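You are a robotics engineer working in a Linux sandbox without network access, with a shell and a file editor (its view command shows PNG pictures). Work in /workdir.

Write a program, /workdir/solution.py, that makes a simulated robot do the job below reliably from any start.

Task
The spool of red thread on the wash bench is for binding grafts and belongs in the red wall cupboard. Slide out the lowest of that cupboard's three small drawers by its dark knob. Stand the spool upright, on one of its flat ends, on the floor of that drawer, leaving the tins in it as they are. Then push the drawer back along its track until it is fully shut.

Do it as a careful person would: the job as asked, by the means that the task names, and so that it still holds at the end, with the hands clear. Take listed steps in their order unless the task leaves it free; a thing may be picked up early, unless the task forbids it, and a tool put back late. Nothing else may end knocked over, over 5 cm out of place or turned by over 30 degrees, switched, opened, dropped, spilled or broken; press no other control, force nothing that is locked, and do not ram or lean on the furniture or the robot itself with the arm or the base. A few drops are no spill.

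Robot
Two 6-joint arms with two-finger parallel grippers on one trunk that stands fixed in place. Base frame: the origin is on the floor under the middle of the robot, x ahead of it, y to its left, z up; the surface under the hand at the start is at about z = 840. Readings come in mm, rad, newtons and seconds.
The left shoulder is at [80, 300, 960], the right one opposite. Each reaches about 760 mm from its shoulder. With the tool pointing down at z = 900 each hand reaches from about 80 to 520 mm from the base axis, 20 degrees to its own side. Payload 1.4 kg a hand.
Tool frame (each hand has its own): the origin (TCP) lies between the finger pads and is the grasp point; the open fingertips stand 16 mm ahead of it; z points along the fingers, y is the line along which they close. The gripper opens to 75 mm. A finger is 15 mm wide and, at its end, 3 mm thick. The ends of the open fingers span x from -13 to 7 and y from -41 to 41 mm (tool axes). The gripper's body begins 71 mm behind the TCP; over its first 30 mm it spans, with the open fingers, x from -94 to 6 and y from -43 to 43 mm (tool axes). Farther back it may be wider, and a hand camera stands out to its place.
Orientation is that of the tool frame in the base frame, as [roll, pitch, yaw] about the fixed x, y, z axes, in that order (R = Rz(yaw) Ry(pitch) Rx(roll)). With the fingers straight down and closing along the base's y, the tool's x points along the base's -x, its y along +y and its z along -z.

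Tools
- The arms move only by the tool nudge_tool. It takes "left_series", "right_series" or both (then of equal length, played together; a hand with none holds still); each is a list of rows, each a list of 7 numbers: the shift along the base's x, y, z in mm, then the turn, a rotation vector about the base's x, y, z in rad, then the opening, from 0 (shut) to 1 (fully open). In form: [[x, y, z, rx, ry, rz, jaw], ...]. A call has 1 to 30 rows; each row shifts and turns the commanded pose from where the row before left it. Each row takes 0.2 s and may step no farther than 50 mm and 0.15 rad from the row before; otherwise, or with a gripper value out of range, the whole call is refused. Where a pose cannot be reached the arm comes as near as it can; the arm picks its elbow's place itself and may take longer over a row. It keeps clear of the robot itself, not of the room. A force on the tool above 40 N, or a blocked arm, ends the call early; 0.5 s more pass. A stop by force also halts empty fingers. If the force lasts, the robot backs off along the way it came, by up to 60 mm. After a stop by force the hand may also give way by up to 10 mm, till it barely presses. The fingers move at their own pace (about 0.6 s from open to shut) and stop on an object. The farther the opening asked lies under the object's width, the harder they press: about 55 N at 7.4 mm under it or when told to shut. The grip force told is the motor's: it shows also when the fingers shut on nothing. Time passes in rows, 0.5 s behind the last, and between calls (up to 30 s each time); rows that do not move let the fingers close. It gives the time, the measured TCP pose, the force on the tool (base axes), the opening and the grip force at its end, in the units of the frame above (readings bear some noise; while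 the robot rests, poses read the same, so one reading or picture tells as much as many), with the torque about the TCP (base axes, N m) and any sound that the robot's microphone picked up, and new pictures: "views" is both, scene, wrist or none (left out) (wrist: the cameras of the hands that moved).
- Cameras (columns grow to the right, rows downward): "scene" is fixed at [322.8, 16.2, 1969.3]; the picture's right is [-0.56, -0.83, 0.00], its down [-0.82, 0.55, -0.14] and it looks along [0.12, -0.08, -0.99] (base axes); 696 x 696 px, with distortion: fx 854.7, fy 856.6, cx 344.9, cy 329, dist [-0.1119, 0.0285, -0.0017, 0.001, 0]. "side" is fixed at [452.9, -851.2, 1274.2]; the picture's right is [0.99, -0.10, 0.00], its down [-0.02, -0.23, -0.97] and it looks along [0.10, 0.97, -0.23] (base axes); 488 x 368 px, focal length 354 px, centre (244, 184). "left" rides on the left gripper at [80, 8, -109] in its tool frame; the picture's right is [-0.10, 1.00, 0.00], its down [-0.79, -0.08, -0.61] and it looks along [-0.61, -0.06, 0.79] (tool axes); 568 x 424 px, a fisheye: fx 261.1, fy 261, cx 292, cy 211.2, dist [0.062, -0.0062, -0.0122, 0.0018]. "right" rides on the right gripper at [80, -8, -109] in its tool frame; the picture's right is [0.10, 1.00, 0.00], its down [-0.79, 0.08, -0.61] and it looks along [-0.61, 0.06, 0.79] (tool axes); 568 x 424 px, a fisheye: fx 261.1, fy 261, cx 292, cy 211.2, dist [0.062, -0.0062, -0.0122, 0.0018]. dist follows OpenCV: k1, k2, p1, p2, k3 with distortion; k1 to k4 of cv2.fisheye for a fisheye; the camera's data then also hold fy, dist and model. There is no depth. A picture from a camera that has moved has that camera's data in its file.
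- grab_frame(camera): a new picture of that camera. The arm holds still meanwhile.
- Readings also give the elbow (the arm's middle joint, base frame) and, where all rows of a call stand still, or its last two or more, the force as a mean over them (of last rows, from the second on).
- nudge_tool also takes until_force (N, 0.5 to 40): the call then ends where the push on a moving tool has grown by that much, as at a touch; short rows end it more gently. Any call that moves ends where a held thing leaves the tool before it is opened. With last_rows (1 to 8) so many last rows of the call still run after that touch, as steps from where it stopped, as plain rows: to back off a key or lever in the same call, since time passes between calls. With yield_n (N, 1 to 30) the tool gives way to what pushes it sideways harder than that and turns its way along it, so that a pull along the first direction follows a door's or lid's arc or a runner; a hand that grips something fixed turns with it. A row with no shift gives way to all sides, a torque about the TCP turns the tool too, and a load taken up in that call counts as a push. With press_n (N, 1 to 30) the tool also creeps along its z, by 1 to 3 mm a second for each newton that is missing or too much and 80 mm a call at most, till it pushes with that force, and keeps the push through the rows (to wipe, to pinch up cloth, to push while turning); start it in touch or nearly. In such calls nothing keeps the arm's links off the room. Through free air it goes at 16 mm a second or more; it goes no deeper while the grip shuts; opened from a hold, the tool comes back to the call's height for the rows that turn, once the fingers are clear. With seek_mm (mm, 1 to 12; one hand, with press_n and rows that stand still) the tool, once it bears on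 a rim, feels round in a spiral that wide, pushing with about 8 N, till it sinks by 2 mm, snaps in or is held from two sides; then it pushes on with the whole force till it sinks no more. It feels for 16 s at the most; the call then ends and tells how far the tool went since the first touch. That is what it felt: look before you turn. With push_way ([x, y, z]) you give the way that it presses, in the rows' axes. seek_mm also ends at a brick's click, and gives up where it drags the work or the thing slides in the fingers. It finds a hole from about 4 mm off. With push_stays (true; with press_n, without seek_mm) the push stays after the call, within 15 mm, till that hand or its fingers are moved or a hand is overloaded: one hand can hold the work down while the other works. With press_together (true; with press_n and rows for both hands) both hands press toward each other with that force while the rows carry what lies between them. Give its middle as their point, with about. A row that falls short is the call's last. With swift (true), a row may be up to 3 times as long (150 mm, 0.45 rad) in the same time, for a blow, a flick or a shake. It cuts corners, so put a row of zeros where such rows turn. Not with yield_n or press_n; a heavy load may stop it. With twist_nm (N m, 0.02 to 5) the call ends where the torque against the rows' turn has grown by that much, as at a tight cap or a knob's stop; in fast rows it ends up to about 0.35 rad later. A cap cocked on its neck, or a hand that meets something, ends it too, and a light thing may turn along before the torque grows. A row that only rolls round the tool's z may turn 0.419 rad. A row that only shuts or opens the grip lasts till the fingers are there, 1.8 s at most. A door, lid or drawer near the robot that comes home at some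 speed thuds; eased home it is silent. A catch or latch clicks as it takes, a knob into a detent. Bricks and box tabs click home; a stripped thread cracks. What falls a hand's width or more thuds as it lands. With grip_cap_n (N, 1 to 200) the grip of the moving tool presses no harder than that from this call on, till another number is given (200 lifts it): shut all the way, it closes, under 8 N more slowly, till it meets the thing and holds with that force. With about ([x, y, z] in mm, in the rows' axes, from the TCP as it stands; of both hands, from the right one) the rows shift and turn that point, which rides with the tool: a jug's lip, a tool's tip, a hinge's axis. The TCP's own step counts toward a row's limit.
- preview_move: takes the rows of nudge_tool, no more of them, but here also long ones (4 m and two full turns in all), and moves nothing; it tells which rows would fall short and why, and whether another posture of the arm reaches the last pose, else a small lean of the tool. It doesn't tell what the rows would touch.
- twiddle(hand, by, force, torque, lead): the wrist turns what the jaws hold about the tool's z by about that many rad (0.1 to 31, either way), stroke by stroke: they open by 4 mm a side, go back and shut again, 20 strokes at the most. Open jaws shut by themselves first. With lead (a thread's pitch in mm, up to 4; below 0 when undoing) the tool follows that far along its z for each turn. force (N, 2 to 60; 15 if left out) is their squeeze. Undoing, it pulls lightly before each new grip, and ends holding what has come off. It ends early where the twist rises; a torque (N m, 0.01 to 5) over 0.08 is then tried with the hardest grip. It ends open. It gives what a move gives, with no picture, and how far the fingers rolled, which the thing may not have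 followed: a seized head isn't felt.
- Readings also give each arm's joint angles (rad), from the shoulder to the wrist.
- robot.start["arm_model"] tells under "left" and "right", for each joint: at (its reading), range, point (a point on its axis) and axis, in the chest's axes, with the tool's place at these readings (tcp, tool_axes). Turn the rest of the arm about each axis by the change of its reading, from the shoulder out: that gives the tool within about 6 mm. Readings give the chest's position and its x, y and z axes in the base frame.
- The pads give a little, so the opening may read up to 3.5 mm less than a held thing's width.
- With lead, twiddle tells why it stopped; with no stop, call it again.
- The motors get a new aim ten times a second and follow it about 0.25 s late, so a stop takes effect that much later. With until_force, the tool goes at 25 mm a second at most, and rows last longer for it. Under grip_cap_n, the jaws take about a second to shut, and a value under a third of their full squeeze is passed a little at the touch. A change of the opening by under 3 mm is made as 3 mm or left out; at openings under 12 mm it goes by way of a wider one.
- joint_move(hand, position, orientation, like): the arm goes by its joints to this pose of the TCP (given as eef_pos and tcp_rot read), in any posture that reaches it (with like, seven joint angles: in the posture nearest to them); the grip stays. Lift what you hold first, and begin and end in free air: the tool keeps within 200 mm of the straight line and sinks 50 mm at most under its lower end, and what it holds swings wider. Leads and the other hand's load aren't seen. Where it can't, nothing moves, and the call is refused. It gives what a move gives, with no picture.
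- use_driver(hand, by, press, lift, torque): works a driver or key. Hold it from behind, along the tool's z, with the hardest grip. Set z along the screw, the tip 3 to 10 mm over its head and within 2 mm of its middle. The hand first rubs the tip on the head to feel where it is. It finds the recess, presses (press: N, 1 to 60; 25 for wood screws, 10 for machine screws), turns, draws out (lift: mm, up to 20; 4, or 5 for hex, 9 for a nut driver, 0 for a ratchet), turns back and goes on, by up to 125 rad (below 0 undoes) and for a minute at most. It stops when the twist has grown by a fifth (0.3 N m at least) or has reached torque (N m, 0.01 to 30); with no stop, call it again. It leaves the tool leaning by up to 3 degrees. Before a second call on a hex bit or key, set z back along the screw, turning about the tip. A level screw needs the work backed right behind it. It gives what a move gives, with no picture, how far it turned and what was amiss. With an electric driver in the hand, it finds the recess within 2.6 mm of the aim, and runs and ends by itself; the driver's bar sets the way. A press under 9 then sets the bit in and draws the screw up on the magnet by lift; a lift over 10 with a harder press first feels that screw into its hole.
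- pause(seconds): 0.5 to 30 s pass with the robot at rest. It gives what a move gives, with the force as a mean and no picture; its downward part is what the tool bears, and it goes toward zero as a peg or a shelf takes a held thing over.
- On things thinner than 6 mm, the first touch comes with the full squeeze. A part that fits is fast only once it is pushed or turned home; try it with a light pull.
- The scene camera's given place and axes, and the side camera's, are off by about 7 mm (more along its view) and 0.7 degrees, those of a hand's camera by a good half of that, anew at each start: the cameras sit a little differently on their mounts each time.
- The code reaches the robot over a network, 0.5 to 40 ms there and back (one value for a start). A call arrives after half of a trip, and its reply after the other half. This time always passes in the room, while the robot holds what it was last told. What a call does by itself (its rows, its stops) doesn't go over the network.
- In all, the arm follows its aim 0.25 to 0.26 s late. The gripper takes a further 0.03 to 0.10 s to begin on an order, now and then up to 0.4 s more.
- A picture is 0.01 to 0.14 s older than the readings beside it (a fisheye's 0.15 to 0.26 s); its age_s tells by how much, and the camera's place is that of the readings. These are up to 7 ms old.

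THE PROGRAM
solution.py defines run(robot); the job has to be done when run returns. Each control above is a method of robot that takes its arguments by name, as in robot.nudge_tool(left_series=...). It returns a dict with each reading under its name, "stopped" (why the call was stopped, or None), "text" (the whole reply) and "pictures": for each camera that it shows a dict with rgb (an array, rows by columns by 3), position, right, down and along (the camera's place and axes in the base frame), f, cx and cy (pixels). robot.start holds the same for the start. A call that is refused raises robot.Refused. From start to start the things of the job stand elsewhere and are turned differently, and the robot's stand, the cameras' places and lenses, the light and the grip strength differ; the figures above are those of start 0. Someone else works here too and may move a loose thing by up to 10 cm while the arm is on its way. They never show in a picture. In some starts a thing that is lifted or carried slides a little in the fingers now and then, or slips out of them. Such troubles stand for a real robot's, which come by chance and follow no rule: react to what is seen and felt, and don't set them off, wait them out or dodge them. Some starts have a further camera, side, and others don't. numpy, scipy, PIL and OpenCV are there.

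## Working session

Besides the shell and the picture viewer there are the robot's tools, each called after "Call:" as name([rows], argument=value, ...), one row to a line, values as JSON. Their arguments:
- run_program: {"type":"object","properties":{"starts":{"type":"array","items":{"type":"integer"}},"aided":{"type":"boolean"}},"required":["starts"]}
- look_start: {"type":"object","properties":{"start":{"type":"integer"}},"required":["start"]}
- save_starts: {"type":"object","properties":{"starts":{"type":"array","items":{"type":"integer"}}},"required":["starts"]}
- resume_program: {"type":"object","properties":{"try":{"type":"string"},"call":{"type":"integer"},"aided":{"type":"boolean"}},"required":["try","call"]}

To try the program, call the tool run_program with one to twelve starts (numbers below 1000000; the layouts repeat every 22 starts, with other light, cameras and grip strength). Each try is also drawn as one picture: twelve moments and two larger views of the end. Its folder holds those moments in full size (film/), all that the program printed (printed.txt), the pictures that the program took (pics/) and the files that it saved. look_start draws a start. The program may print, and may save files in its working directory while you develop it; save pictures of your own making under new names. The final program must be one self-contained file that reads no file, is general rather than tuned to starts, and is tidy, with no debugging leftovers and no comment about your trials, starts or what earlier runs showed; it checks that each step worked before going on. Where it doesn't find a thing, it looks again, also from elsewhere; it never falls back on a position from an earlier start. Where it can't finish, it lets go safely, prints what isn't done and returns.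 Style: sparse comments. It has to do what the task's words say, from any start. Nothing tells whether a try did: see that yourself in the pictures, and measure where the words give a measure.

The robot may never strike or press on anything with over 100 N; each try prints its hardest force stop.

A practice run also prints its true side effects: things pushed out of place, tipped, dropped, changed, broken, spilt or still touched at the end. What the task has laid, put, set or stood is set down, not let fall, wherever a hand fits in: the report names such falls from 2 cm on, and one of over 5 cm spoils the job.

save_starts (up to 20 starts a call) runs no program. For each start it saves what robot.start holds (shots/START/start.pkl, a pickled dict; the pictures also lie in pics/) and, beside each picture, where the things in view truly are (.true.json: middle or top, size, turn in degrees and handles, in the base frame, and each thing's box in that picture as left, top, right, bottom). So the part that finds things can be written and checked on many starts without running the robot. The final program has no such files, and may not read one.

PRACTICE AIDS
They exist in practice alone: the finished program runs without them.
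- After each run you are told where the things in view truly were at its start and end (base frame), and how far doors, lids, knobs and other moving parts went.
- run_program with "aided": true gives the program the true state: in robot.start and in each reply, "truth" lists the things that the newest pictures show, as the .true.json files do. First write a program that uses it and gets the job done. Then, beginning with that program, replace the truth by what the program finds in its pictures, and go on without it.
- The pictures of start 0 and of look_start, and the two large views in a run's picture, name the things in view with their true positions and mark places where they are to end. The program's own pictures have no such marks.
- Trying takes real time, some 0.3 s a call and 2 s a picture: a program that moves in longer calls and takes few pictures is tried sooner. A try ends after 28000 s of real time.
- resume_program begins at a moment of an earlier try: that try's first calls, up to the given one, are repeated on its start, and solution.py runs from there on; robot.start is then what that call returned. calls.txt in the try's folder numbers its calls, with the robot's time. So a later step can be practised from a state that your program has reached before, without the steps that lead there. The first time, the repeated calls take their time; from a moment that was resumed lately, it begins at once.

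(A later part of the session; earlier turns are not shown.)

Call:
run_program(starts=[5022,5023,5024,5025,5026,5027,5028,5029,5030,5031,5032])

```text
start 5022: the program ran to its end; ended at 179 s after 111 calls; force stops 0; side effects: none; picture: runs/034_start5022/film.png
truly, at the start (base frame, mm): grafting drawer middle [692.0, 20.0, 1158.0], slid to 0.0 (shut 0.0, open 158.0); thread spool middle [476.0, -237.0, 862.0], turned -178.0 degrees; soap tablet middle [409.0, -305.0, 849.0], turned -54.0 degrees; soap tablet middle [409.0, -250.0, 849.0], turned -66.0 degrees; soap tablet middle [339.0, -305.0, 849.0], turned -78.0 degrees; soap tablet middle [339.0, -250.0, 849.0], turned -90.0 degrees; well pump switch middle [476.0, 375.0, 752.0], turned to -30.0 degrees (shut -30.0, open 30.0); priming cock middle [515.0, 482.0, 830.0], turned to -0.0 degrees (shut 0.0, open 90.0); peg drawer middle [523.0, -406.0, 702.0], slid to 0.0 (shut 0.0, open 360.0); dish cloth middle [440.0, -566.0, 841.0], its own corners [[308.0, -494.0, 841.0], [309.0, -498.0, 843.0], [569.0, -498.0, 843.0], [570.0, -497.0, 841.0]], 53% lying open; pot of basil middle [710.0, -471.0, 965.0], turned -90.0 degrees
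truly, at the end (base frame, mm): grafting drawer middle [692.0, 20.0, 1158.0], slid to -0.0 (shut 0.0, open 158.0); thread spool middle [716.0, -73.0, 1161.0], turned 141.0 degrees; soap tablet middle [409.0, -305.0, 849.0], turned -54.0 degrees; soap tablet middle [339.0, -305.0, 849.0], turned -78.0 degrees; soap tablet middle [409.0, -250.0, 849.0], turned -66.0 degrees; soap tablet middle [339.0, -250.0, 849.0], turned -90.0 degrees; dish cloth middle [440.0, -566.0, 841.0], its own corners [[308.0, -494.0, 841.0], [309.0, -498.0, 843.0], [569.0, -498.0, 843.0], [570.0, -497.0, 841.0]], 53% lying open; pot of basil middle [710.0, -471.0, 965.0], turned -90.0 degrees; plant tag drawer middle [692.0, 20.0, 1247.0], slid to 0.0 (shut 0.0, open 158.0); well pump switch middle [476.0, 375.0, 752.0], turned to -30.0 degrees (shut -30.0, open 30.0); priming cock middle [515.0, 482.0, 830.0], turned to -0.0 degrees (shut 0.0, open 90.0); button drawer middle [736.0, -283.0, 1276.0], slid to 0.0 (shut 0.0, open 115.0); elastic drawer middle [736.0, -398.0, 1276.0], slid to 0.0 (shut 0.0, open 115.0); raffia drawer middle [692.0, 20.0, 1335.0], slid to 0.0 (shut 0.0, open 158.0); thimble drawer middle [736.0, -513.0, 1276.0], slid to 0.0 (shut 0.0, open 115.0)
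truly, parts that move: grafting drawer slides from 0 (shut) to 158 (open) mm: 0 at the start, 0 to 158.4 on the way, -0 at the end; well pump switch turns from -30 (shut) to 30 (open) degrees: -30 at the start, -30 to -30 on the way, -30 at the end; priming cock turns from 0 (shut) to 90 (open) degrees: -0 at the start, -0 to -0 on the way, -0 at the end; peg drawer slides from 0 (shut) to 360 (open) mm: 0 at the start, 0 to 0 on the way, 0 at the end; plant tag drawer slides from 0 (shut) to 158 (open) mm: 0 at the start, 0 to 0 on the way, 0 at the end; raffia drawer slides from 0 (shut) to 158 (open) mm: 0 at the start, 0 to 0 on the way, 0 at the end; button drawer slides from 0 (shut) to 115 (open) mm: 0 at the start, 0 to 0 on the way, 0 at the end; elastic drawer slides from 0 (shut) to 115 (open) mm: 0 at the start, 0 to 0 on the way, 0 at the end
Done: the spool stands in the drawer, and that is shut.

start 5023: the program ran to its end; ended at 163 s after 107 calls; force stops 0; side effects: none; picture: runs/034_start5023/film.png
truly, at the start (base frame, mm): grafting drawer middle [692.0, 20.0, 1158.0], slid to 0.0 (shut 0.0, open 158.0); thread spool middle [682.0, -296.0, 862.0], turned -5.0 degrees; soap tablet middle [390.0, -331.0, 849.0], turned -90.0 degrees; soap tablet middle [460.0, -331.0, 849.0], turned -66.0 degrees; soap tablet middle [390.0, -386.0, 849.0], turned -78.0 degrees; soap tablet middle [460.0, -386.0, 849.0], turned -54.0 degrees; well pump switch middle [476.0, 375.0, 752.0], turned to -30.0 degrees (shut -30.0, open 30.0); priming cock middle [515.0, 482.0, 830.0], turned to -0.0 degrees (shut 0.0, open 90.0); peg drawer middle [523.0, -406.0, 702.0], slid to 0.0 (shut 0.0, open 360.0); dish cloth middle [440.0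, -566.0, 841.0], its own corners [[308.0, -494.0, 841.0], [309.0, -498.0, 843.0], [569.0, -498.0, 843.0], [570.0, -497.0, 841.0]], 53% lying open; pot of basil middle [710.0, -471.0, 965.0], turned -90.0 degrees
truly, at the end (base frame, mm): grafting drawer middle [692.0, 20.0, 1158.0], slid to -0.0 (shut 0.0, open 158.0); thread spool middle [705.0, -83.0, 1161.0], turned 0.0 degrees; soap tablet middle [390.0, -331.0, 849.0], turned -90.0 degrees; soap tablet middle [390.0, -386.0, 849.0], turned -78.0 degrees; soap tablet middle [460.0, -331.0, 849.0], turned -66.0 degrees; soap tablet middle [460.0, -386.0, 849.0], turned -54.0 degrees; dish cloth middle [440.0, -566.0, 841.0], its own corners [[308.0, -494.0, 841.0], [309.0, -498.0, 843.0], [569.0, -498.0, 843.0], [570.0, -497.0, 841.0]], 53% lying open; peg drawer middle [523.0, -406.0, 702.0], slid to 0.0 (shut 0.0, open 360.0); pot of basil middle [710.0, -471.0, 965.0], turned -90.0 degrees; plant tag drawer middle [692.0, 20.0, 1247.0], slid to 0.0 (shut 0.0, open 158.0); well pump switch middle [476.0, 375.0, 752.0], turned to -30.0 degrees (shut -30.0, open 30.0); priming cock middle [515.0, 482.0, 830.0], turned to -0.0 degrees (shut 0.0, open 90.0); button drawer middle [736.0, -283.0, 1276.0], slid to 0.0 (shut 0.0, open 115.0); elastic drawer middle [736.0, -398.0, 1276.0], slid to 0.0 (shut 0.0, open 115.0); raffia drawer middle [692.0, 20.0, 1335.0], slid to 0.0 (shut 0.0, open 158.0)
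truly, parts that move: grafting drawer slides from 0 (shut) to 158 (open) mm: 0 at the start, 0 to 158.4 on the way, -0 at the end; well pump switch turns from -30 (shut) to 30 (open) degrees: -30 at the start, -30 to -30 on the way, -30 at the end; priming cock turns from 0 (shut) to 90 (open) degrees: -0 at the start, -0 to -0 on the way, -0 at the end; peg drawer slides from 0 (shut) to 360 (open) mm: 0 at the start, 0 to 0 on the way, 0 at the end; plant tag drawer slides from 0 (shut) to 158 (open) mm: 0 at the start, 0 to 0 on the way, 0 at the end; raffia drawer slides from 0 (shut) to 158 (open) mm: 0 at the start, 0 to 0 on the way, 0 at the end; button drawer slides from 0 (shut) to 115 (open) mm: 0 at the start, 0 to 0 on the way, 0 at the end; elastic drawer slides from 0 (shut) to 115 (open) mm: 0 at the start, 0 to 0 on the way, 0 at the end
Done: the spool stands in the drawer, and that is shut.

start 5024: the program ran to its end; ended at 137 s after 76 calls; force stops 0; side effects: none; picture: runs/034_start5024/film.png
truly, at the start (base frame, mm): grafting drawer middle [692.0, 20.0, 1158.0], slid to 0.0 (shut 0.0, open 158.0); thread spool middle [727.0, -216.0, 862.0], turned -89.0 degrees; soap tablet middle [483.0, -305.0, 849.0], turned -78.0 degrees; soap tablet middle [483.0, -250.0, 849.0], turned -90.0 degrees; soap tablet middle [553.0, -305.0, 849.0], turned -54.0 degrees; soap tablet middle [553.0, -250.0, 849.0], turned -66.0 degrees; well pump switch middle [476.0, 375.0, 752.0], turned to -30.0 degrees (shut -30.0, open 30.0); priming cock middle [515.0, 482.0, 830.0], turned to -0.0 degrees (shut 0.0, open 90.0); peg drawer middle [523.0, -406.0, 702.0], slid to 0.0 (shut 0.0, open 360.0); dish cloth middle [440.0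, -566.0, 841.0], its own corners [[308.0, -494.0, 841.0], [309.0, -498.0, 843.0], [569.0, -498.0, 843.0], [570.0, -497.0, 841.0]], 53% lying open; pot of basil middle [710.0, -471.0, 965.0], turned -90.0 degrees
truly, at the end (base frame, mm): grafting drawer middle [692.0, 20.0, 1158.0], slid to 0.0 (shut 0.0, open 158.0); thread spool middle [810.0, -226.0, 862.0], turned -87.0 degrees; soap tablet middle [483.0, -305.0, 849.0], turned -78.0 degrees; soap tablet middle [483.0, -250.0, 849.0], turned -90.0 degrees; soap tablet middle [553.0, -305.0, 849.0], turned -54.0 degrees; soap tablet middle [553.0, -250.0, 849.0], turned -66.0 degrees; dish cloth middle [440.0, -566.0, 841.0], its own corners [[308.0, -494.0, 841.0], [309.0, -498.0, 843.0], [569.0, -498.0, 843.0], [570.0, -497.0, 841.0]], 53% lying open; pot of basil middle [710.0, -471.0, 965.0], turned -90.0 degrees; plant tag drawer middle [692.0, 20.0, 1247.0], slid to 0.0 (shut 0.0, open 158.0); well pump switch middle [476.0, 375.0, 752.0], turned to -30.0 degrees (shut -30.0, open 30.0); priming cock middle [515.0, 482.0, 830.0], turned to -0.0 degrees (shut 0.0, open 90.0); button drawer middle [736.0, -283.0, 1276.0], slid to 0.0 (shut 0.0, open 115.0); elastic drawer middle [736.0, -398.0, 1276.0], slid to 0.0 (shut 0.0, open 115.0); raffia drawer middle [692.0, 20.0, 1335.0], slid to 0.0 (shut 0.0, open 158.0)
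truly, parts that move: grafting drawer slides from 0 (shut) to 158 (open) mm: 0 at the start, 0 to 158.4 on the way, 0 at the end; well pump switch turns from -30 (shut) to 30 (open) degrees: -30 at the start, -30 to -30 on the way, -30 at the end; priming cock turns from 0 (shut) to 90 (open) degrees: -0 at the start, -0 to -0 on the way, -0 at the end; peg drawer slides from 0 (shut) to 360 (open) mm: 0 at the start, 0 to 0 on the way, 0 at the end; plant tag drawer slides from 0 (shut) to 158 (open) mm: 0 at the start, 0 to 0 on the way, 0 at the end; raffia drawer slides from 0 (shut) to 158 (open) mm: 0 at the start, 0 to 0 on the way, 0 at the end; button drawer slides from 0 (shut) to 115 (open) mm: 0 at the start, 0 to 0 on the way, 0 at the end; elastic drawer slides from 0 (shut) to 115 (open) mm: 0 at the start, 0 to 0 on the way, 0 at the end
Not done: the spool does not stand in the drawer (the hand cannot reach the spool where it is)

start 5025: the program ran to its end; ended at 173 s after 115 calls; force stops 0; side effects: none; picture: runs/034_start5025/film.png
truly, at the start (base frame, mm): grafting drawer middle [692.0, 20.0, 1158.0], slid to 0.0 (shut 0.0, open 158.0); thread spool middle [625.0, -248.0, 862.0], turned 10.0 degrees; grafting drawer top [730.0, 20.0, 1139.0], turned -90.0 degrees; soap tablet middle [425.0, -305.0, 849.0], turned -54.0 degrees; soap tablet middle [355.0, -305.0, 849.0], turned -78.0 degrees; soap tablet middle [425.0, -250.0, 849.0], turned -66.0 degrees; soap tablet middle [355.0, -250.0, 849.0], turned -90.0 degrees; well pump switch middle [476.0, 375.0, 752.0], turned to -30.0 degrees (shut -30.0, open 30.0); priming cock middle [515.0, 482.0, 830.0], turned to -0.0 degrees (shut 0.0, open 90.0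); peg drawer middle [523.0, -406.0, 702.0], slid to 0.0 (shut 0.0, open 360.0); dish cloth middle [440.0, -566.0, 841.0], its own corners [[308.0, -494.0, 841.0], [309.0, -498.0, 843.0], [569.0, -498.0, 843.0], [570.0, -497.0, 841.0]], 53% lying open; pot of basil middle [710.0, -471.0, 965.0], turned -90.0 degrees
truly, at the end (base frame, mm): grafting drawer middle [692.0, 20.0, 1158.0], slid to 0.0 (shut 0.0, open 158.0); thread spool middle [715.0, -76.0, 1161.0], turned 7.0 degrees; soap tablet middle [355.0, -305.0, 849.0], turned -78.0 degrees; soap tablet middle [425.0, -305.0, 849.0], turned -54.0 degrees; soap tablet middle [355.0, -250.0, 849.0], turned -90.0 degrees; soap tablet middle [425.0, -250.0, 849.0], turned -66.0 degrees; dish cloth middle [440.0, -566.0, 841.0], its own corners [[308.0, -494.0, 841.0], [309.0, -498.0, 843.0], [569.0, -498.0, 843.0], [570.0, -497.0, 841.0]], 53% lying open; peg drawer middle [523.0, -406.0, 702.0], slid to 0.0 (shut 0.0, open 360.0); pot of basil middle [710.0, -471.0, 965.0], turned -90.0 degrees; plant tag drawer middle [692.0, 20.0, 1247.0], slid to 0.0 (shut 0.0, open 158.0); well pump switch middle [476.0, 375.0, 752.0], turned to -30.0 degrees (shut -30.0, open 30.0); priming cock middle [515.0, 482.0, 830.0], turned to -0.0 degrees (shut 0.0, open 90.0); button drawer middle [736.0, -283.0, 1276.0], slid to 0.0 (shut 0.0, open 115.0); raffia drawer middle [692.0, 20.0, 1335.0], slid to 0.0 (shut 0.0, open 158.0); elastic drawer middle [736.0, -398.0, 1276.0], slid to 0.0 (shut 0.0, open 115.0)
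truly, parts that move: grafting drawer slides from 0 (shut) to 158 (open) mm: 0 at the start, 0 to 158.4 on the way, 0 at the end; well pump switch turns from -30 (shut) to 30 (open) degrees: -30 at the start, -30 to -30 on the way, -30 at the end; priming cock turns from 0 (shut) to 90 (open) degrees: -0 at the start, -0 to -0 on the way, -0 at the end; peg drawer slides from 0 (shut) to 360 (open) mm: 0 at the start, 0 to 0 on the way, 0 at the end; plant tag drawer slides from 0 (shut) to 158 (open) mm: 0 at the start, 0 to 0 on the way, 0 at the end; raffia drawer slides from 0 (shut) to 158 (open) mm: 0 at the start, 0 to 0 on the way, 0 at the end; button drawer slides from 0 (shut) to 115 (open) mm: 0 at the start, 0 to 0 on the way, 0 at the end; elastic drawer slides from 0 (shut) to 115 (open) mm: 0 at the start, 0 to 0 on the way, 0 at the end
Done: the spool stands in the drawer, and that is shut.

start 5026: the program ran to its end; ended at 167 s after 108 calls; force stops 0; side effects: none; picture: runs/034_start5026/film.png
truly, at the start (base frame, mm): grafting drawer middle [742.0, -30.0, 1158.0], slid to 0.0 (shut 0.0, open 158.0); thread spool middle [637.0, -320.0, 862.0], turned -86.0 degrees; soap tablet middle [440.0, -414.0, 849.0], turned -90.0 degrees; soap tablet middle [510.0, -414.0, 849.0], turned -66.0 degrees; soap tablet middle [440.0, -469.0, 849.0], turned -78.0 degrees; well pump switch middle [526.0, 325.0, 752.0], turned to -30.0 degrees (shut -30.0, open 30.0); soap tablet middle [510.0, -469.0, 849.0], turned -54.0 degrees; priming cock middle [565.0, 432.0, 830.0], turned to -0.0 degrees (shut 0.0, open 90.0); peg drawer middle [573.0, -456.0, 702.0], slid to 0.0 (shut 0.0, open 360.0); dish cloth middle [490.0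, -616.0, 841.0], its own corners [[358.0, -544.0, 841.0], [359.0, -548.0, 843.0], [619.0, -548.0, 843.0], [620.0, -547.0, 841.0]], 53% lying open; hand pump lever middle [220.0, 636.0, 993.0], turned to -0.0 degrees (shut 0.0, open 35.0); pot of basil middle [760.0, -521.0, 965.0], turned -90.0 degrees; suction valve middle [385.0, 600.0, 580.0], turned to 90.0 degrees (shut 0.0, open 90.0)
truly, at the end (base frame, mm): grafting drawer middle [742.0, -30.0, 1158.0], slid to -0.0 (shut 0.0, open 158.0); thread spool middle [771.0, -123.0, 1161.0], turned -63.0 degrees; soap tablet middle [440.0, -414.0, 849.0], turned -90.0 degrees; soap tablet middle [510.0, -414.0, 849.0], turned -66.0 degrees; soap tablet middle [440.0, -469.0, 849.0], turned -78.0 degrees; soap tablet middle [510.0, -469.0, 849.0], turned -54.0 degrees; dish cloth middle [490.0, -616.0, 841.0], its own corners [[358.0, -544.0, 841.0], [359.0, -548.0, 843.0], [619.0, -548.0, 843.0], [620.0, -547.0, 841.0]], 53% lying open; well pump switch middle [526.0, 325.0, 752.0], turned to -30.0 degrees (shut -30.0, open 30.0); priming cock middle [565.0, 432.0, 830.0], turned to -0.0 degrees (shut 0.0, open 90.0); peg drawer middle [573.0, -456.0, 702.0], slid to 0.0 (shut 0.0, open 360.0); pot of basil middle [760.0, -521.0, 965.0], turned -90.0 degrees; plant tag drawer middle [742.0, -30.0, 1247.0], slid to 0.0 (shut 0.0, open 158.0)
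truly, parts that move: grafting drawer slides from 0 (shut) to 158 (open) mm: 0 at the start, 0 to 158.4 on the way, -0 at the end; well pump switch turns from -30 (shut) to 30 (open) degrees: -30 at the start, -30 to -30 on the way, -30 at the end; priming cock turns from 0 (shut) to 90 (open) degrees: -0 at the start, -0 to -0 on the way, -0 at the end; peg drawer slides from 0 (shut) to 360 (open) mm: 0 at the start, 0 to 0 on the way, 0 at the end; hand pump lever turns from 0 (shut) to 35 (open) degrees: -0 at the start, -0 to -0 on the way, -0 at the end; suction valve turns from 0 (shut) to 90 (open) degrees: 90 at the start, 90 to 90 on the way, 90 at the end; plant tag drawer slides from 0 (shut) to 158 (open) mm: 0 at the start, 0 to 0 on the way, 0 at the end; raffia drawer slides from 0 (shut) to 158 (open) mm: 0 at the start, 0 to 0 on the way, 0 at the end
Done: the spool stands in the drawer, and that is shut.

start 5027: the program ran to its end; ended at 171 s after 109 calls; force stops 0; side effects: none; picture: runs/034_start5027/film.png
truly, at the start (base frame, mm): grafting drawer middle [742.0, -30.0, 1158.0], slid to 0.0 (shut 0.0, open 158.0); thread spool middle [584.0, -263.0, 862.0], turned 129.0 degrees; soap tablet middle [440.0, -363.0, 849.0], turned -90.0 degrees; soap tablet middle [440.0, -418.0, 849.0], turned -78.0 degrees; soap tablet middle [510.0, -363.0, 849.0], turned -66.0 degrees; soap tablet middle [510.0, -418.0, 849.0], turned -54.0 degrees; well pump switch middle [526.0, 325.0, 752.0], turned to -30.0 degrees (shut -30.0, open 30.0); peg drawer middle [573.0, -456.0, 702.0], slid to 0.0 (shut 0.0, open 360.0); dish cloth middle [490.0, -616.0, 841.0], its own corners [[358.0, -544.0, 841.0], [359.0, -548.0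, 843.0], [619.0, -548.0, 843.0], [620.0, -547.0, 841.0]], 53% lying open; hand pump lever middle [220.0, 636.0, 993.0], turned to -0.0 degrees (shut 0.0, open 35.0); pot of basil middle [760.0, -521.0, 965.0], turned -90.0 degrees; suction valve middle [385.0, 600.0, 580.0], turned to 90.0 degrees (shut 0.0, open 90.0)
truly, at the end (base frame, mm): grafting drawer middle [742.0, -30.0, 1158.0], slid to -0.0 (shut 0.0, open 158.0); thread spool middle [774.0, -122.0, 1161.0], turned 114.0 degrees; soap tablet middle [440.0, -363.0, 849.0], turned -90.0 degrees; soap tablet middle [440.0, -418.0, 849.0], turned -78.0 degrees; soap tablet middle [510.0, -363.0, 849.0], turned -66.0 degrees; soap tablet middle [510.0, -418.0, 849.0], turned -54.0 degrees; dish cloth middle [490.0, -616.0, 841.0], its own corners [[358.0, -544.0, 841.0], [359.0, -548.0, 843.0], [619.0, -548.0, 843.0], [620.0, -547.0, 841.0]], 53% lying open; well pump switch middle [526.0, 325.0, 752.0], turned to -30.0 degrees (shut -30.0, open 30.0); peg drawer middle [573.0, -456.0, 702.0], slid to 0.0 (shut 0.0, open 360.0); priming cock middle [565.0, 432.0, 830.0], turned to -0.0 degrees (shut 0.0, open 90.0); pot of basil middle [760.0, -521.0, 965.0], turned -90.0 degrees; button drawer middle [786.0, -333.0, 1276.0], slid to 0.0 (shut 0.0, open 115.0)
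truly, parts that move: grafting drawer slides from 0 (shut) to 158 (open) mm: 0 at the start, 0 to 158.4 on the way, -0 at the end; well pump switch turns from -30 (shut) to 30 (open) degrees: -30 at the start, -30 to -30 on the way, -30 at the end; peg drawer slides from 0 (shut) to 360 (open) mm: 0 at the start, 0 to 0 on the way, 0 at the end; hand pump lever turns from 0 (shut) to 35 (open) degrees: -0 at the start, -0 to -0 on the way, -0 at the end; suction valve turns from 0 (shut) to 90 (open) degrees: 90 at the start, 90 to 90 on the way, 90 at the end; priming cock turns from 0 (shut) to 90 (open) degrees: -0 at the start, -0 to -0 on the way, -0 at the end; plant tag drawer slides from 0 (shut) to 158 (open) mm: 0 at the start, 0 to 0 on the way, 0 at the end; raffia drawer slides from 0 (shut) to 158 (open) mm: 0 at the start, 0 to 0 on the way, 0 at the end
Done: the spool stands in the drawer, and that is shut.

start 5028: the program ran to its end; ended at 167 s after 107 calls; force stops 0; side effects: none; picture: runs/034_start5028/film.png
truly, at the start (base frame, mm): grafting drawer middle [692.0, 20.0, 1158.0], slid to 0.0 (shut 0.0, open 158.0); thread spool middle [602.0, -219.0, 862.0], turned 150.0 degrees; soap tablet middle [443.0, -305.0, 849.0], turned -78.0 degrees; soap tablet middle [443.0, -250.0, 849.0], turned -90.0 degrees; soap tablet middle [513.0, -305.0, 849.0], turned -54.0 degrees; soap tablet middle [513.0, -250.0, 849.0], turned -66.0 degrees; well pump switch middle [476.0, 375.0, 752.0], turned to -30.0 degrees (shut -30.0, open 30.0); priming cock middle [515.0, 482.0, 830.0], turned to -0.0 degrees (shut 0.0, open 90.0); peg drawer middle [523.0, -406.0, 702.0], slid to 0.0 (shut 0.0, open 360.0); dish cloth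 middle [440.0, -566.0, 841.0], its own corners [[308.0, -494.0, 841.0], [309.0, -498.0, 843.0], [569.0, -498.0, 843.0], [570.0, -497.0, 841.0]], 53% lying open; pot of basil middle [710.0, -471.0, 965.0], turned -90.0 degrees
truly, at the end (base frame, mm): grafting drawer middle [692.0, 20.0, 1158.0], slid to -0.0 (shut 0.0, open 158.0); thread spool middle [722.0, -75.0, 1161.0], turned 143.0 degrees; soap tablet middle [443.0, -305.0, 849.0], turned -78.0 degrees; soap tablet middle [443.0, -250.0, 849.0], turned -90.0 degrees; soap tablet middle [513.0, -305.0, 849.0], turned -54.0 degrees; soap tablet middle [513.0, -250.0, 849.0], turned -66.0 degrees; dish cloth middle [440.0, -566.0, 841.0], its own corners [[308.0, -494.0, 841.0], [309.0, -498.0, 843.0], [569.0, -498.0, 843.0], [570.0, -497.0, 841.0]], 53% lying open; peg drawer middle [523.0, -406.0, 702.0], slid to 0.0 (shut 0.0, open 360.0); pot of basil middle [710.0, -471.0, 965.0], turned -90.0 degrees; plant tag drawer middle [692.0, 20.0, 1247.0], slid to 0.0 (shut 0.0, open 158.0); well pump switch middle [476.0, 375.0, 752.0], turned to -30.0 degrees (shut -30.0, open 30.0); priming cock middle [515.0, 482.0, 830.0], turned to -0.0 degrees (shut 0.0, open 90.0); button drawer middle [736.0, -283.0, 1276.0], slid to 0.0 (shut 0.0, open 115.0); elastic drawer middle [736.0, -398.0, 1276.0], slid to 0.0 (shut 0.0, open 115.0); raffia drawer middle [692.0, 20.0, 1335.0], slid to 0.0 (shut 0.0, open 158.0); thimble drawer middle [736.0, -513.0, 1276.0], slid to 0.0 (shut 0.0, open 115.0)
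truly, parts that move: grafting drawer slides from 0 (shut) to 158 (open) mm: 0 at the start, 0 to 158.4 on the way, -0 at the end; well pump switch turns from -30 (shut) to 30 (open) degrees: -30 at the start, -30 to -30 on the way, -30 at the end; priming cock turns from 0 (shut) to 90 (open) degrees: -0 at the start, -0 to -0 on the way, -0 at the end; peg drawer slides from 0 (shut) to 360 (open) mm: 0 at the start, 0 to 0 on the way, 0 at the end; plant tag drawer slides from 0 (shut) to 158 (open) mm: 0 at the start, 0 to 0 on the way, 0 at the end; raffia drawer slides from 0 (shut) to 158 (open) mm: 0 at the start, 0 to 0 on the way, 0 at the end; button drawer slides from 0 (shut) to 115 (open) mm: 0 at the start, 0 to 0 on the way, 0 at the end; elastic drawer slides from 0 (shut) to 115 (open) mm: 0 at the start, 0 to 0 on the way, 0 at the end
Done: the spool stands in the drawer, and that is shut.

start 5029: the program ran to its end; ended at 178 s after 110 calls; force stops 0; side effects: none; picture: runs/034_start5029/film.png
truly, at the start (base frame, mm): grafting drawer middle [692.0, -30.0, 1158.0], slid to 0.0 (shut 0.0, open 158.0); thread spool middle [779.0, -279.0, 862.0], turned -111.0 degrees; soap tablet middle [545.0, -300.0, 849.0], turned -90.0 degrees; well pump switch middle [476.0, 325.0, 752.0], turned to -30.0 degrees (shut -30.0, open 30.0); soap tablet middle [545.0, -355.0, 849.0], turned -78.0 degrees; priming cock middle [515.0, 432.0, 830.0], turned to -0.0 degrees (shut 0.0, open 90.0); soap tablet middle [615.0, -300.0, 849.0], turned -66.0 degrees; soap tablet middle [615.0, -355.0, 849.0], turned -54.0 degrees; peg drawer middle [523.0, -456.0, 702.0], slid to 0.0 (shut 0.0, open 360.0); dish cloth middle [440.0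, -616.0, 841.0], its own corners [[308.0, -544.0, 841.0], [309.0, -548.0, 843.0], [569.0, -548.0, 843.0], [570.0, -547.0, 841.0]], 53% lying open; pot of basil middle [710.0, -521.0, 965.0], turned -90.0 degrees; hand pump lever middle [170.0, 636.0, 993.0], turned to -0.0 degrees (shut 0.0, open 35.0); suction valve middle [335.0, 600.0, 580.0], turned to 90.0 degrees (shut 0.0, open 90.0)
truly, at the end (base frame, mm): grafting drawer middle [692.0, -30.0, 1158.0], slid to -0.0 (shut 0.0, open 158.0); thread spool middle [716.0, -123.0, 1161.0], turned -107.0 degrees; soap tablet middle [545.0, -355.0, 849.0], turned -78.0 degrees; soap tablet middle [545.0, -300.0, 849.0], turned -90.0 degrees; soap tablet middle [615.0, -355.0, 849.0], turned -54.0 degrees; soap tablet middle [615.0, -300.0, 849.0], turned -66.0 degrees; dish cloth middle [440.0, -616.0, 841.0], its own corners [[308.0, -544.0, 841.0], [309.0, -548.0, 843.0], [569.0, -548.0, 843.0], [570.0, -547.0, 841.0]], 53% lying open; priming cock middle [515.0, 432.0, 830.0], turned to -0.0 degrees (shut 0.0, open 90.0); well pump switch middle [476.0, 325.0, 752.0], turned to -30.0 degrees (shut -30.0, open 30.0); peg drawer middle [523.0, -456.0, 702.0], slid to 0.0 (shut 0.0, open 360.0); pot of basil middle [710.0, -521.0, 965.0], turned -90.0 degrees; plant tag drawer middle [692.0, -30.0, 1247.0], slid to 0.0 (shut 0.0, open 158.0); button drawer middle [736.0, -333.0, 1276.0], slid to 0.0 (shut 0.0, open 115.0); elastic drawer middle [736.0, -448.0, 1276.0], slid to 0.0 (shut 0.0, open 115.0); raffia drawer middle [692.0, -30.0, 1335.0], slid to 0.0 (shut 0.0, open 158.0)
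truly, parts that move: grafting drawer slides from 0 (shut) to 158 (open) mm: 0 at the start, 0 to 158.4 on the way, -0 at the end; well pump switch turns from -30 (shut) to 30 (open) degrees: -30 at the start, -30 to -30 on the way, -30 at the end; priming cock turns from 0 (shut) to 90 (open) degrees: -0 at the start, -0 to -0 on the way, -0 at the end; peg drawer slides from 0 (shut) to 360 (open) mm: 0 at the start, 0 to 0 on the way, 0 at the end; hand pump lever turns from 0 (shut) to 35 (open) degrees: -0 at the start, -0 to -0 on the way, -0 at the end; suction valve turns from 0 (shut) to 90 (open) degrees: 90 at the start, 90 to 90 on the way, 90 at the end; plant tag drawer slides from 0 (shut) to 158 (open) mm: 0 at the start, 0 to 0 on the way, 0 at the end; button drawer slides from 0 (shut) to 115 (open) mm: 0 at the start, 0 to 0 on the way, 0 at the end
Done: the spool stands in the drawer, and that is shut.

start 5030: the program ran to its end; ended at 172 s after 113 calls; force stops 0; side effects: none; picture: runs/034_start5030/film.png
truly, at the start (base frame, mm): grafting drawer middle [692.0, 20.0, 1158.0], slid to 0.0 (shut 0.0, open 158.0); thread spool middle [617.0, -254.0, 862.0], turned 36.0 degrees; soap tablet middle [390.0, -294.0, 849.0], turned -90.0 degrees; soap tablet middle [390.0, -349.0, 849.0], turned -78.0 degrees; soap tablet middle [460.0, -294.0, 849.0], turned -66.0 degrees; soap tablet middle [460.0, -349.0, 849.0], turned -54.0 degrees; well pump switch middle [476.0, 375.0, 752.0], turned to -30.0 degrees (shut -30.0, open 30.0); priming cock middle [515.0, 482.0, 830.0], turned to -0.0 degrees (shut 0.0, open 90.0); peg drawer middle [523.0, -406.0, 702.0], slid to 0.0 (shut 0.0, open 360.0); dish cloth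 middle [440.0, -566.0, 841.0], its own corners [[308.0, -494.0, 841.0], [309.0, -498.0, 843.0], [569.0, -498.0, 843.0], [570.0, -497.0, 841.0]], 53% lying open; pot of basil middle [710.0, -471.0, 965.0], turned -90.0 degrees
truly, at the end (base frame, mm): grafting drawer middle [692.0, 20.0, 1158.0], slid to 0.0 (shut 0.0, open 158.0); thread spool middle [718.0, -74.0, 1161.0], turned 42.0 degrees; soap tablet middle [390.0, -349.0, 849.0], turned -78.0 degrees; soap tablet middle [390.0, -294.0, 849.0], turned -90.0 degrees; soap tablet middle [460.0, -349.0, 849.0], turned -54.0 degrees; soap tablet middle [460.0, -294.0, 849.0], turned -66.0 degrees; dish cloth middle [440.0, -566.0, 841.0], its own corners [[308.0, -494.0, 841.0], [309.0, -498.0, 843.0], [569.0, -498.0, 843.0], [570.0, -497.0, 841.0]], 53% lying open; peg drawer middle [523.0, -406.0, 702.0], slid to 0.0 (shut 0.0, open 360.0); plant tag drawer middle [692.0, 20.0, 1247.0], slid to 0.0 (shut 0.0, open 158.0); pot of basil middle [710.0, -471.0, 965.0], turned -90.0 degrees; well pump switch middle [476.0, 375.0, 752.0], turned to -30.0 degrees (shut -30.0, open 30.0); raffia drawer middle [692.0, 20.0, 1335.0], slid to 0.0 (shut 0.0, open 158.0); button drawer middle [736.0, -283.0, 1276.0], slid to 0.0 (shut 0.0, open 115.0); elastic drawer middle [736.0, -398.0, 1276.0], slid to 0.0 (shut 0.0, open 115.0)
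truly, parts that move: grafting drawer slides from 0 (shut) to 158 (open) mm: 0 at the start, 0 to 158.4 on the way, 0 at the end; well pump switch turns from -30 (shut) to 30 (open) degrees: -30 at the start, -30 to -30 on the way, -30 at the end; priming cock turns from 0 (shut) to 90 (open) degrees: -0 at the start, -0 to -0 on the way, -0 at the end; peg drawer slides from 0 (shut) to 360 (open) mm: 0 at the start, 0 to 0 on the way, 0 at the end; plant tag drawer slides from 0 (shut) to 158 (open) mm: 0 at the start, 0 to 0 on the way, 0 at the end; raffia drawer slides from 0 (shut) to 158 (open) mm: 0 at the start, 0 to 0 on the way, 0 at the end; button drawer slides from 0 (shut) to 115 (open) mm: 0 at the start, 0 to 0 on the way, 0 at the end; elastic drawer slides from 0 (shut) to 115 (open) mm: 0 at the start, 0 to 0 on the way, 0 at the end
Done: the spool stands in the drawer, and that is shut.

start 5031: the program ran to its end; ended at 170 s after 109 calls; force stops 0; side effects: none; picture: runs/034_start5031/film.png
truly, at the start (base frame, mm): grafting drawer middle [692.0, 20.0, 1158.0], slid to 0.0 (shut 0.0, open 158.0); thread spool middle [668.0, -288.0, 862.0], turned -7.0 degrees; soap tablet middle [427.0, -305.0, 849.0], turned -78.0 degrees; soap tablet middle [427.0, -250.0, 849.0], turned -90.0 degrees; soap tablet middle [497.0, -305.0, 849.0], turned -54.0 degrees; soap tablet middle [497.0, -250.0, 849.0], turned -66.0 degrees; well pump switch middle [476.0, 375.0, 752.0], turned to -30.0 degrees (shut -30.0, open 30.0); priming cock middle [515.0, 482.0, 830.0], turned to -0.0 degrees (shut 0.0, open 90.0); peg drawer middle [523.0, -406.0, 702.0], slid to 0.0 (shut 0.0, open 360.0); dish cloth middle [440.0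, -566.0, 841.0], its own corners [[308.0, -494.0, 841.0], [309.0, -498.0, 843.0], [569.0, -498.0, 843.0], [570.0, -497.0, 841.0]], 53% lying open; pot of basil middle [710.0, -471.0, 965.0], turned -90.0 degrees
truly, at the end (base frame, mm): grafting drawer middle [692.0, 20.0, 1158.0], slid to -0.0 (shut 0.0, open 158.0); thread spool middle [726.0, -76.0, 1161.0], turned -3.0 degrees; soap tablet middle [427.0, -305.0, 849.0], turned -78.0 degrees; soap tablet middle [427.0, -250.0, 849.0], turned -90.0 degrees; soap tablet middle [497.0, -305.0, 849.0], turned -54.0 degrees; soap tablet middle [497.0, -250.0, 849.0], turned -66.0 degrees; dish cloth middle [440.0, -566.0, 841.0], its own corners [[308.0, -494.0, 841.0], [309.0, -498.0, 843.0], [569.0, -498.0, 843.0], [570.0, -497.0, 841.0]], 53% lying open; peg drawer middle [523.0, -406.0, 702.0], slid to 0.0 (shut 0.0, open 360.0); pot of basil middle [710.0, -471.0, 965.0], turned -90.0 degrees; plant tag drawer middle [692.0, 20.0, 1247.0], slid to 0.0 (shut 0.0, open 158.0); well pump switch middle [476.0, 375.0, 752.0], turned to -30.0 degrees (shut -30.0, open 30.0); priming cock middle [515.0, 482.0, 830.0], turned to -0.0 degrees (shut 0.0, open 90.0); button drawer middle [736.0, -283.0, 1276.0], slid to 0.0 (shut 0.0, open 115.0); elastic drawer middle [736.0, -398.0, 1276.0], slid to 0.0 (shut 0.0, open 115.0); raffia drawer middle [692.0, 20.0, 1335.0], slid to 0.0 (shut 0.0, open 158.0)
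truly, parts that move: grafting drawer slides from 0 (shut) to 158 (open) mm: 0 at the start, 0 to 158.4 on the way, -0 at the end; well pump switch turns from -30 (shut) to 30 (open) degrees: -30 at the start, -30 to -30 on the way, -30 at the end; priming cock turns from 0 (shut) to 90 (open) degrees: -0 at the start, -0 to -0 on the way, -0 at the end; peg drawer slides from 0 (shut) to 360 (open) mm: 0 at the start, 0 to 0 on the way, 0 at the end; plant tag drawer slides from 0 (shut) to 158 (open) mm: 0 at the start, 0 to 0 on the way, 0 at the end; raffia drawer slides from 0 (shut) to 158 (open) mm: 0 at the start, 0 to 0 on the way, 0 at the end; button drawer slides from 0 (shut) to 115 (open) mm: 0 at the start, 0 to 0 on the way, 0 at the end; elastic drawer slides from 0 (shut) to 115 (open) mm: 0 at the start, 0 to 0 on the way, 0 at the end
Done: the spool stands in the drawer, and that is shut.

start 5032: the program ran to its end; ended at 160 s after 104 calls; force stops 0; side effects: none; picture: runs/034_start5032/film.png
truly, at the start (base frame, mm): grafting drawer middle [692.0, 20.0, 1158.0], slid to 0.0 (shut 0.0, open 158.0); thread spool middle [518.0, -217.0, 862.0], turned 93.0 degrees; soap tablet middle [390.0, -282.0, 849.0], turned -90.0 degrees; soap tablet middle [390.0, -337.0, 849.0], turned -78.0 degrees; soap tablet middle [460.0, -282.0, 849.0], turned -66.0 degrees; soap tablet middle [460.0, -337.0, 849.0], turned -54.0 degrees; well pump switch middle [476.0, 375.0, 752.0], turned to -30.0 degrees (shut -30.0, open 30.0); priming cock middle [515.0, 482.0, 830.0], turned to -0.0 degrees (shut 0.0, open 90.0); peg drawer middle [523.0, -406.0, 702.0], slid to 0.0 (shut 0.0, open 360.0); dish cloth middle [440.0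, -566.0, 841.0], its own corners [[308.0, -494.0, 841.0], [309.0, -498.0, 843.0], [569.0, -498.0, 843.0], [570.0, -497.0, 841.0]], 53% lying open; pot of basil middle [710.0, -471.0, 965.0], turned -90.0 degrees
truly, at the end (base frame, mm): grafting drawer middle [692.0, 20.0, 1158.0], slid to -0.0 (shut 0.0, open 158.0); thread spool middle [720.0, -73.0, 1161.0], turned 92.0 degrees; soap tablet middle [390.0, -337.0, 849.0], turned -78.0 degrees; soap tablet middle [390.0, -282.0, 849.0], turned -90.0 degrees; soap tablet middle [460.0, -337.0, 849.0], turned -54.0 degrees; soap tablet middle [460.0, -282.0, 849.0], turned -66.0 degrees; dish cloth middle [440.0, -566.0, 841.0], its own corners [[308.0, -494.0, 841.0], [309.0, -498.0, 843.0], [569.0, -498.0, 843.0], [570.0, -497.0, 841.0]], 53% lying open; peg drawer middle [523.0, -406.0, 702.0], slid to 0.0 (shut 0.0, open 360.0); pot of basil middle [710.0, -471.0, 965.0], turned -90.0 degrees; plant tag drawer middle [692.0, 20.0, 1247.0], slid to 0.0 (shut 0.0, open 158.0); well pump switch middle [476.0, 375.0, 752.0], turned to -30.0 degrees (shut -30.0, open 30.0); priming cock middle [515.0, 482.0, 830.0], turned to -0.0 degrees (shut 0.0, open 90.0); button drawer middle [736.0, -283.0, 1276.0], slid to 0.0 (shut 0.0, open 115.0); elastic drawer middle [736.0, -398.0, 1276.0], slid to 0.0 (shut 0.0, open 115.0); raffia drawer middle [692.0, 20.0, 1335.0], slid to 0.0 (shut 0.0, open 158.0); thimble drawer middle [736.0, -513.0, 1276.0], slid to 0.0 (shut 0.0, open 115.0)
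truly, parts that move: grafting drawer slides from 0 (shut) to 158 (open) mm: 0 at the start, 0 to 158.4 on the way, -0 at the end; well pump switch turns from -30 (shut) to 30 (open) degrees: -30 at the start, -30 to -30 on the way, -30 at the end; priming cock turns from 0 (shut) to 90 (open) degrees: -0 at the start, -0 to -0 on the way, -0 at the end; peg drawer slides from 0 (shut) to 360 (open) mm: 0 at the start, 0 to 0 on the way, 0 at the end; plant tag drawer slides from 0 (shut) to 158 (open) mm: 0 at the start, 0 to 0 on the way, 0 at the end; raffia drawer slides from 0 (shut) to 158 (open) mm: 0 at the start, 0 to 0 on the way, 0 at the end; button drawer slides from 0 (shut) to 115 (open) mm: 0 at the start, 0 to 0 on the way, 0 at the end; elastic drawer slides from 0 (shut) to 115 (open) mm: 0 at the start, 0 to 0 on the way, 0 at the end
Done: the spool stands in the drawer, and that is shut.
```

```bash
cd /workdir
ls old; grep -n "plan_grip\|RAISED\|check_hold\|gap [0-6]" runs/015_start101/dev.txt | grep -v " l [0-9]" | cut -c1-190 | head -24; grep -n "grab_frame {'camera': 'right'" runs/015_start101/dev.txt | cut -c1-120 | head -14; grep -n "def plan_grip" -A32 runs/015_start101/solution.py | cut -c1-130 | head -45
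```

```text
cam.py
edge.py
final1.py
final2.py
geo_prev.py
good1.py
good2.py
good3.py
kin.py
src1
src2
src3
src4
src5
src6
src7
x1.py
x2.py
x3.py
x_common.py
56:60 plan_grip -> (R(h-12 t60 r10), [[ -3.7  -0.5  21.4] [ -8.9   0.7  51.4] [-36.3 -23.5  76.4]]) 
63:64 plan_grip -> (R(h-8 t60 r10), [[ -3.6  -0.7  21.4] [ -9.1   0.1  51.4] [-36.9 -26.   76.4]]) 
91:75   #47 r 4 p [777.9, -278.8, 893.6] F [0.7, 0.7, 1.0] gap 30.0  []
92:76   #48 r 7 p [769.3, -277.9, 896.9] F [4.0, -0.3, -1.4] gap 30.0  []
94:78   #49 r 6 p [737.4, -300.2, 939.1] F [-2.3, 0.6, -0.7] gap 0.0 stopped in row 5 (right hand): the held thing left the tool; the commanded pose is now the measured one ['heard: thud, th
95:78 RAISED Stopped stopped in row 5 (right hand): the held thing left the tool; the commanded pose is now the measured one
96:79   #50 r 2 p [740.7, -301.9, 948.5] F [-11.2, -0.1, -1.4] gap 0.0  []
98:84   #51 r 19 p [404.1, -329.2, 1038.9] F [1.6, 0.9, 0.2] gap 0.0  []
110:94 RAISED Failed the spool was not found
123:107 RAISED Failed the spool was not found
136:120 RAISED Failed the spool was not found
149:133 RAISED Failed the spool was not found
162:146 RAISED Failed the spool was not found
175:160 RAISED Failed the spool was not found
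188:173 RAISED Failed the spool was not found
193:175 RAISED Failed the spool does not stand in the drawer (the spool was not found)
50:56   #32 grab_frame {'camera': 'right'} [([779.0, -279.0, 862.0], 0)] [158.4]
52:60   #34 grab_frame {'camera': 'right'} [([779.0, -279.0, 862.0], 0)] [158.4]
58:64   #36 grab_frame {'camera': 'right'} [([779.0, -279.0, 862.0], 0)] [158.4]
72:69   #41 grab_frame {'camera': 'right'} [([779.0, -279.0, 862.0], 0)] [158.4]
80:72   #44 grab_frame {'camera': 'right'} [([779.0, -279.0, 862.0], 0)] [158.4]
86:73   #46 grab_frame {'camera': 'right'} [([779.0, -279.0, 862.0], 0)] [158.4]
103:85   #54 grab_frame {'camera': 'right'} [([773.0, 64.0, 15.0], 90)] [158.4]
105:88   #56 grab_frame {'camera': 'right'} [([773.0, 64.0, 15.0], 90)] [158.4]
107:90   #58 grab_frame {'camera': 'right'} [([773.0, 64.0, 15.0], 90)] [158.4]
109:94   #60 grab_frame {'camera': 'right'} [([773.0, 64.0, 15.0], 90)] [158.4]
116:98   #64 grab_frame {'camera': 'right'} [([773.0, 64.0, 15.0], 90)] [158.4]
118:100   #66 grab_frame {'camera': 'right'} [([773.0, 64.0, 15.0], 90)] [158.4]
120:103   #68 grab_frame {'camera': 'right'} [([773.0, 64.0, 15.0], 90)] [158.4]
122:107   #70 grab_frame {'camera': 'right'} [([773.0, 64.0, 15.0], 90)] [158.4]
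735:    def plan_grip(self, centre, clutter, least_slack):
736-        """The grip on the spool's top that keeps clear of everything and is nearest the wanted tilt.
737-
738-        Gives the hand's axes and its offsets from the spool: at the grip, above it, and clear of the cupboard.
739-        """
740-        arm, hand, tree = self.right, hand_points(FULL_GAP), cKDTree(np.r_[centre[:2] + clutter, [[0, 0]]])
741-        motors = grid((-140, -112, -84), (-28, 0, 28), (-195, -166, -137))
742-        best_tilt = math.acos(-self.plan_descent()[-1][1][2, 2])
743-        options = grid(np.arange(-60, 61, 4), np.arange(36, 76, 2), (-10, 0, 10), (0, 4, 8))
744-        costs = (options[:, 1] - best_tilt / DEG) ** 2 / 30 + np.abs(options) @ [0.12, 0, 0.7, 2]
745-        best, plan = math.inf, None
746-        for cost, (*angles, shy) in sorted(zip(costs, map(tuple, options))):
747-            if cost > best:
748-                break
749-            R = aim(*np.radians(angles))
750-            p = centre + (SPOOL_HALF - BITE + 0.6 * shy) * UP - R @ (CROSSING + shy * UP)
751-            if arm.span(p, R) > FULL_SPAN - least_slack:
752-                continue
753-            elbow, wrist, slack = arm.posture(p, R)
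754-            points = p + hand @ R.T
755-            height = points[:, 2] - self.bench
756-            off_bench = np.maximum(height, points[:, 1] - self.cupboard.origin[1] - BENCH_EDGE - 15)
757-            off_clutter = np.maximum(height - SOAP_HEIGHT, tree.query(points[:, :2])[0] - 6)
758-            room = min(off_bench.min(), off_clutter.min())
759-            if room < 4 or slack < least_slack:
760-                continue
761-            lift = max(30, 30 - height.min())
762-            back = -unit(R[:, 2] * [1, 1, 0])
763-            above = lift * UP + np.clip(arm.span(p + lift * UP, R) - arm.span(p, R), 0, 15) * back
764-            clear = above + 25 * UP + 28 * back - np.clip(p[1] - self.cupboard.origin[1] + 330, 0, 30) * LEFT
765-            swept = np.r_[np.linspace(0 * above, above, 3), np.linspace(above, clear, 5)][:, None]
766-            headroom = min(self.cupboard.clearance(p + motors @ R.T + swept).min(),
767-                           self.cupboard.clearance(np.linspace(elbow + 50 * UP, wrist, 8) + swept).min() - 38)
```

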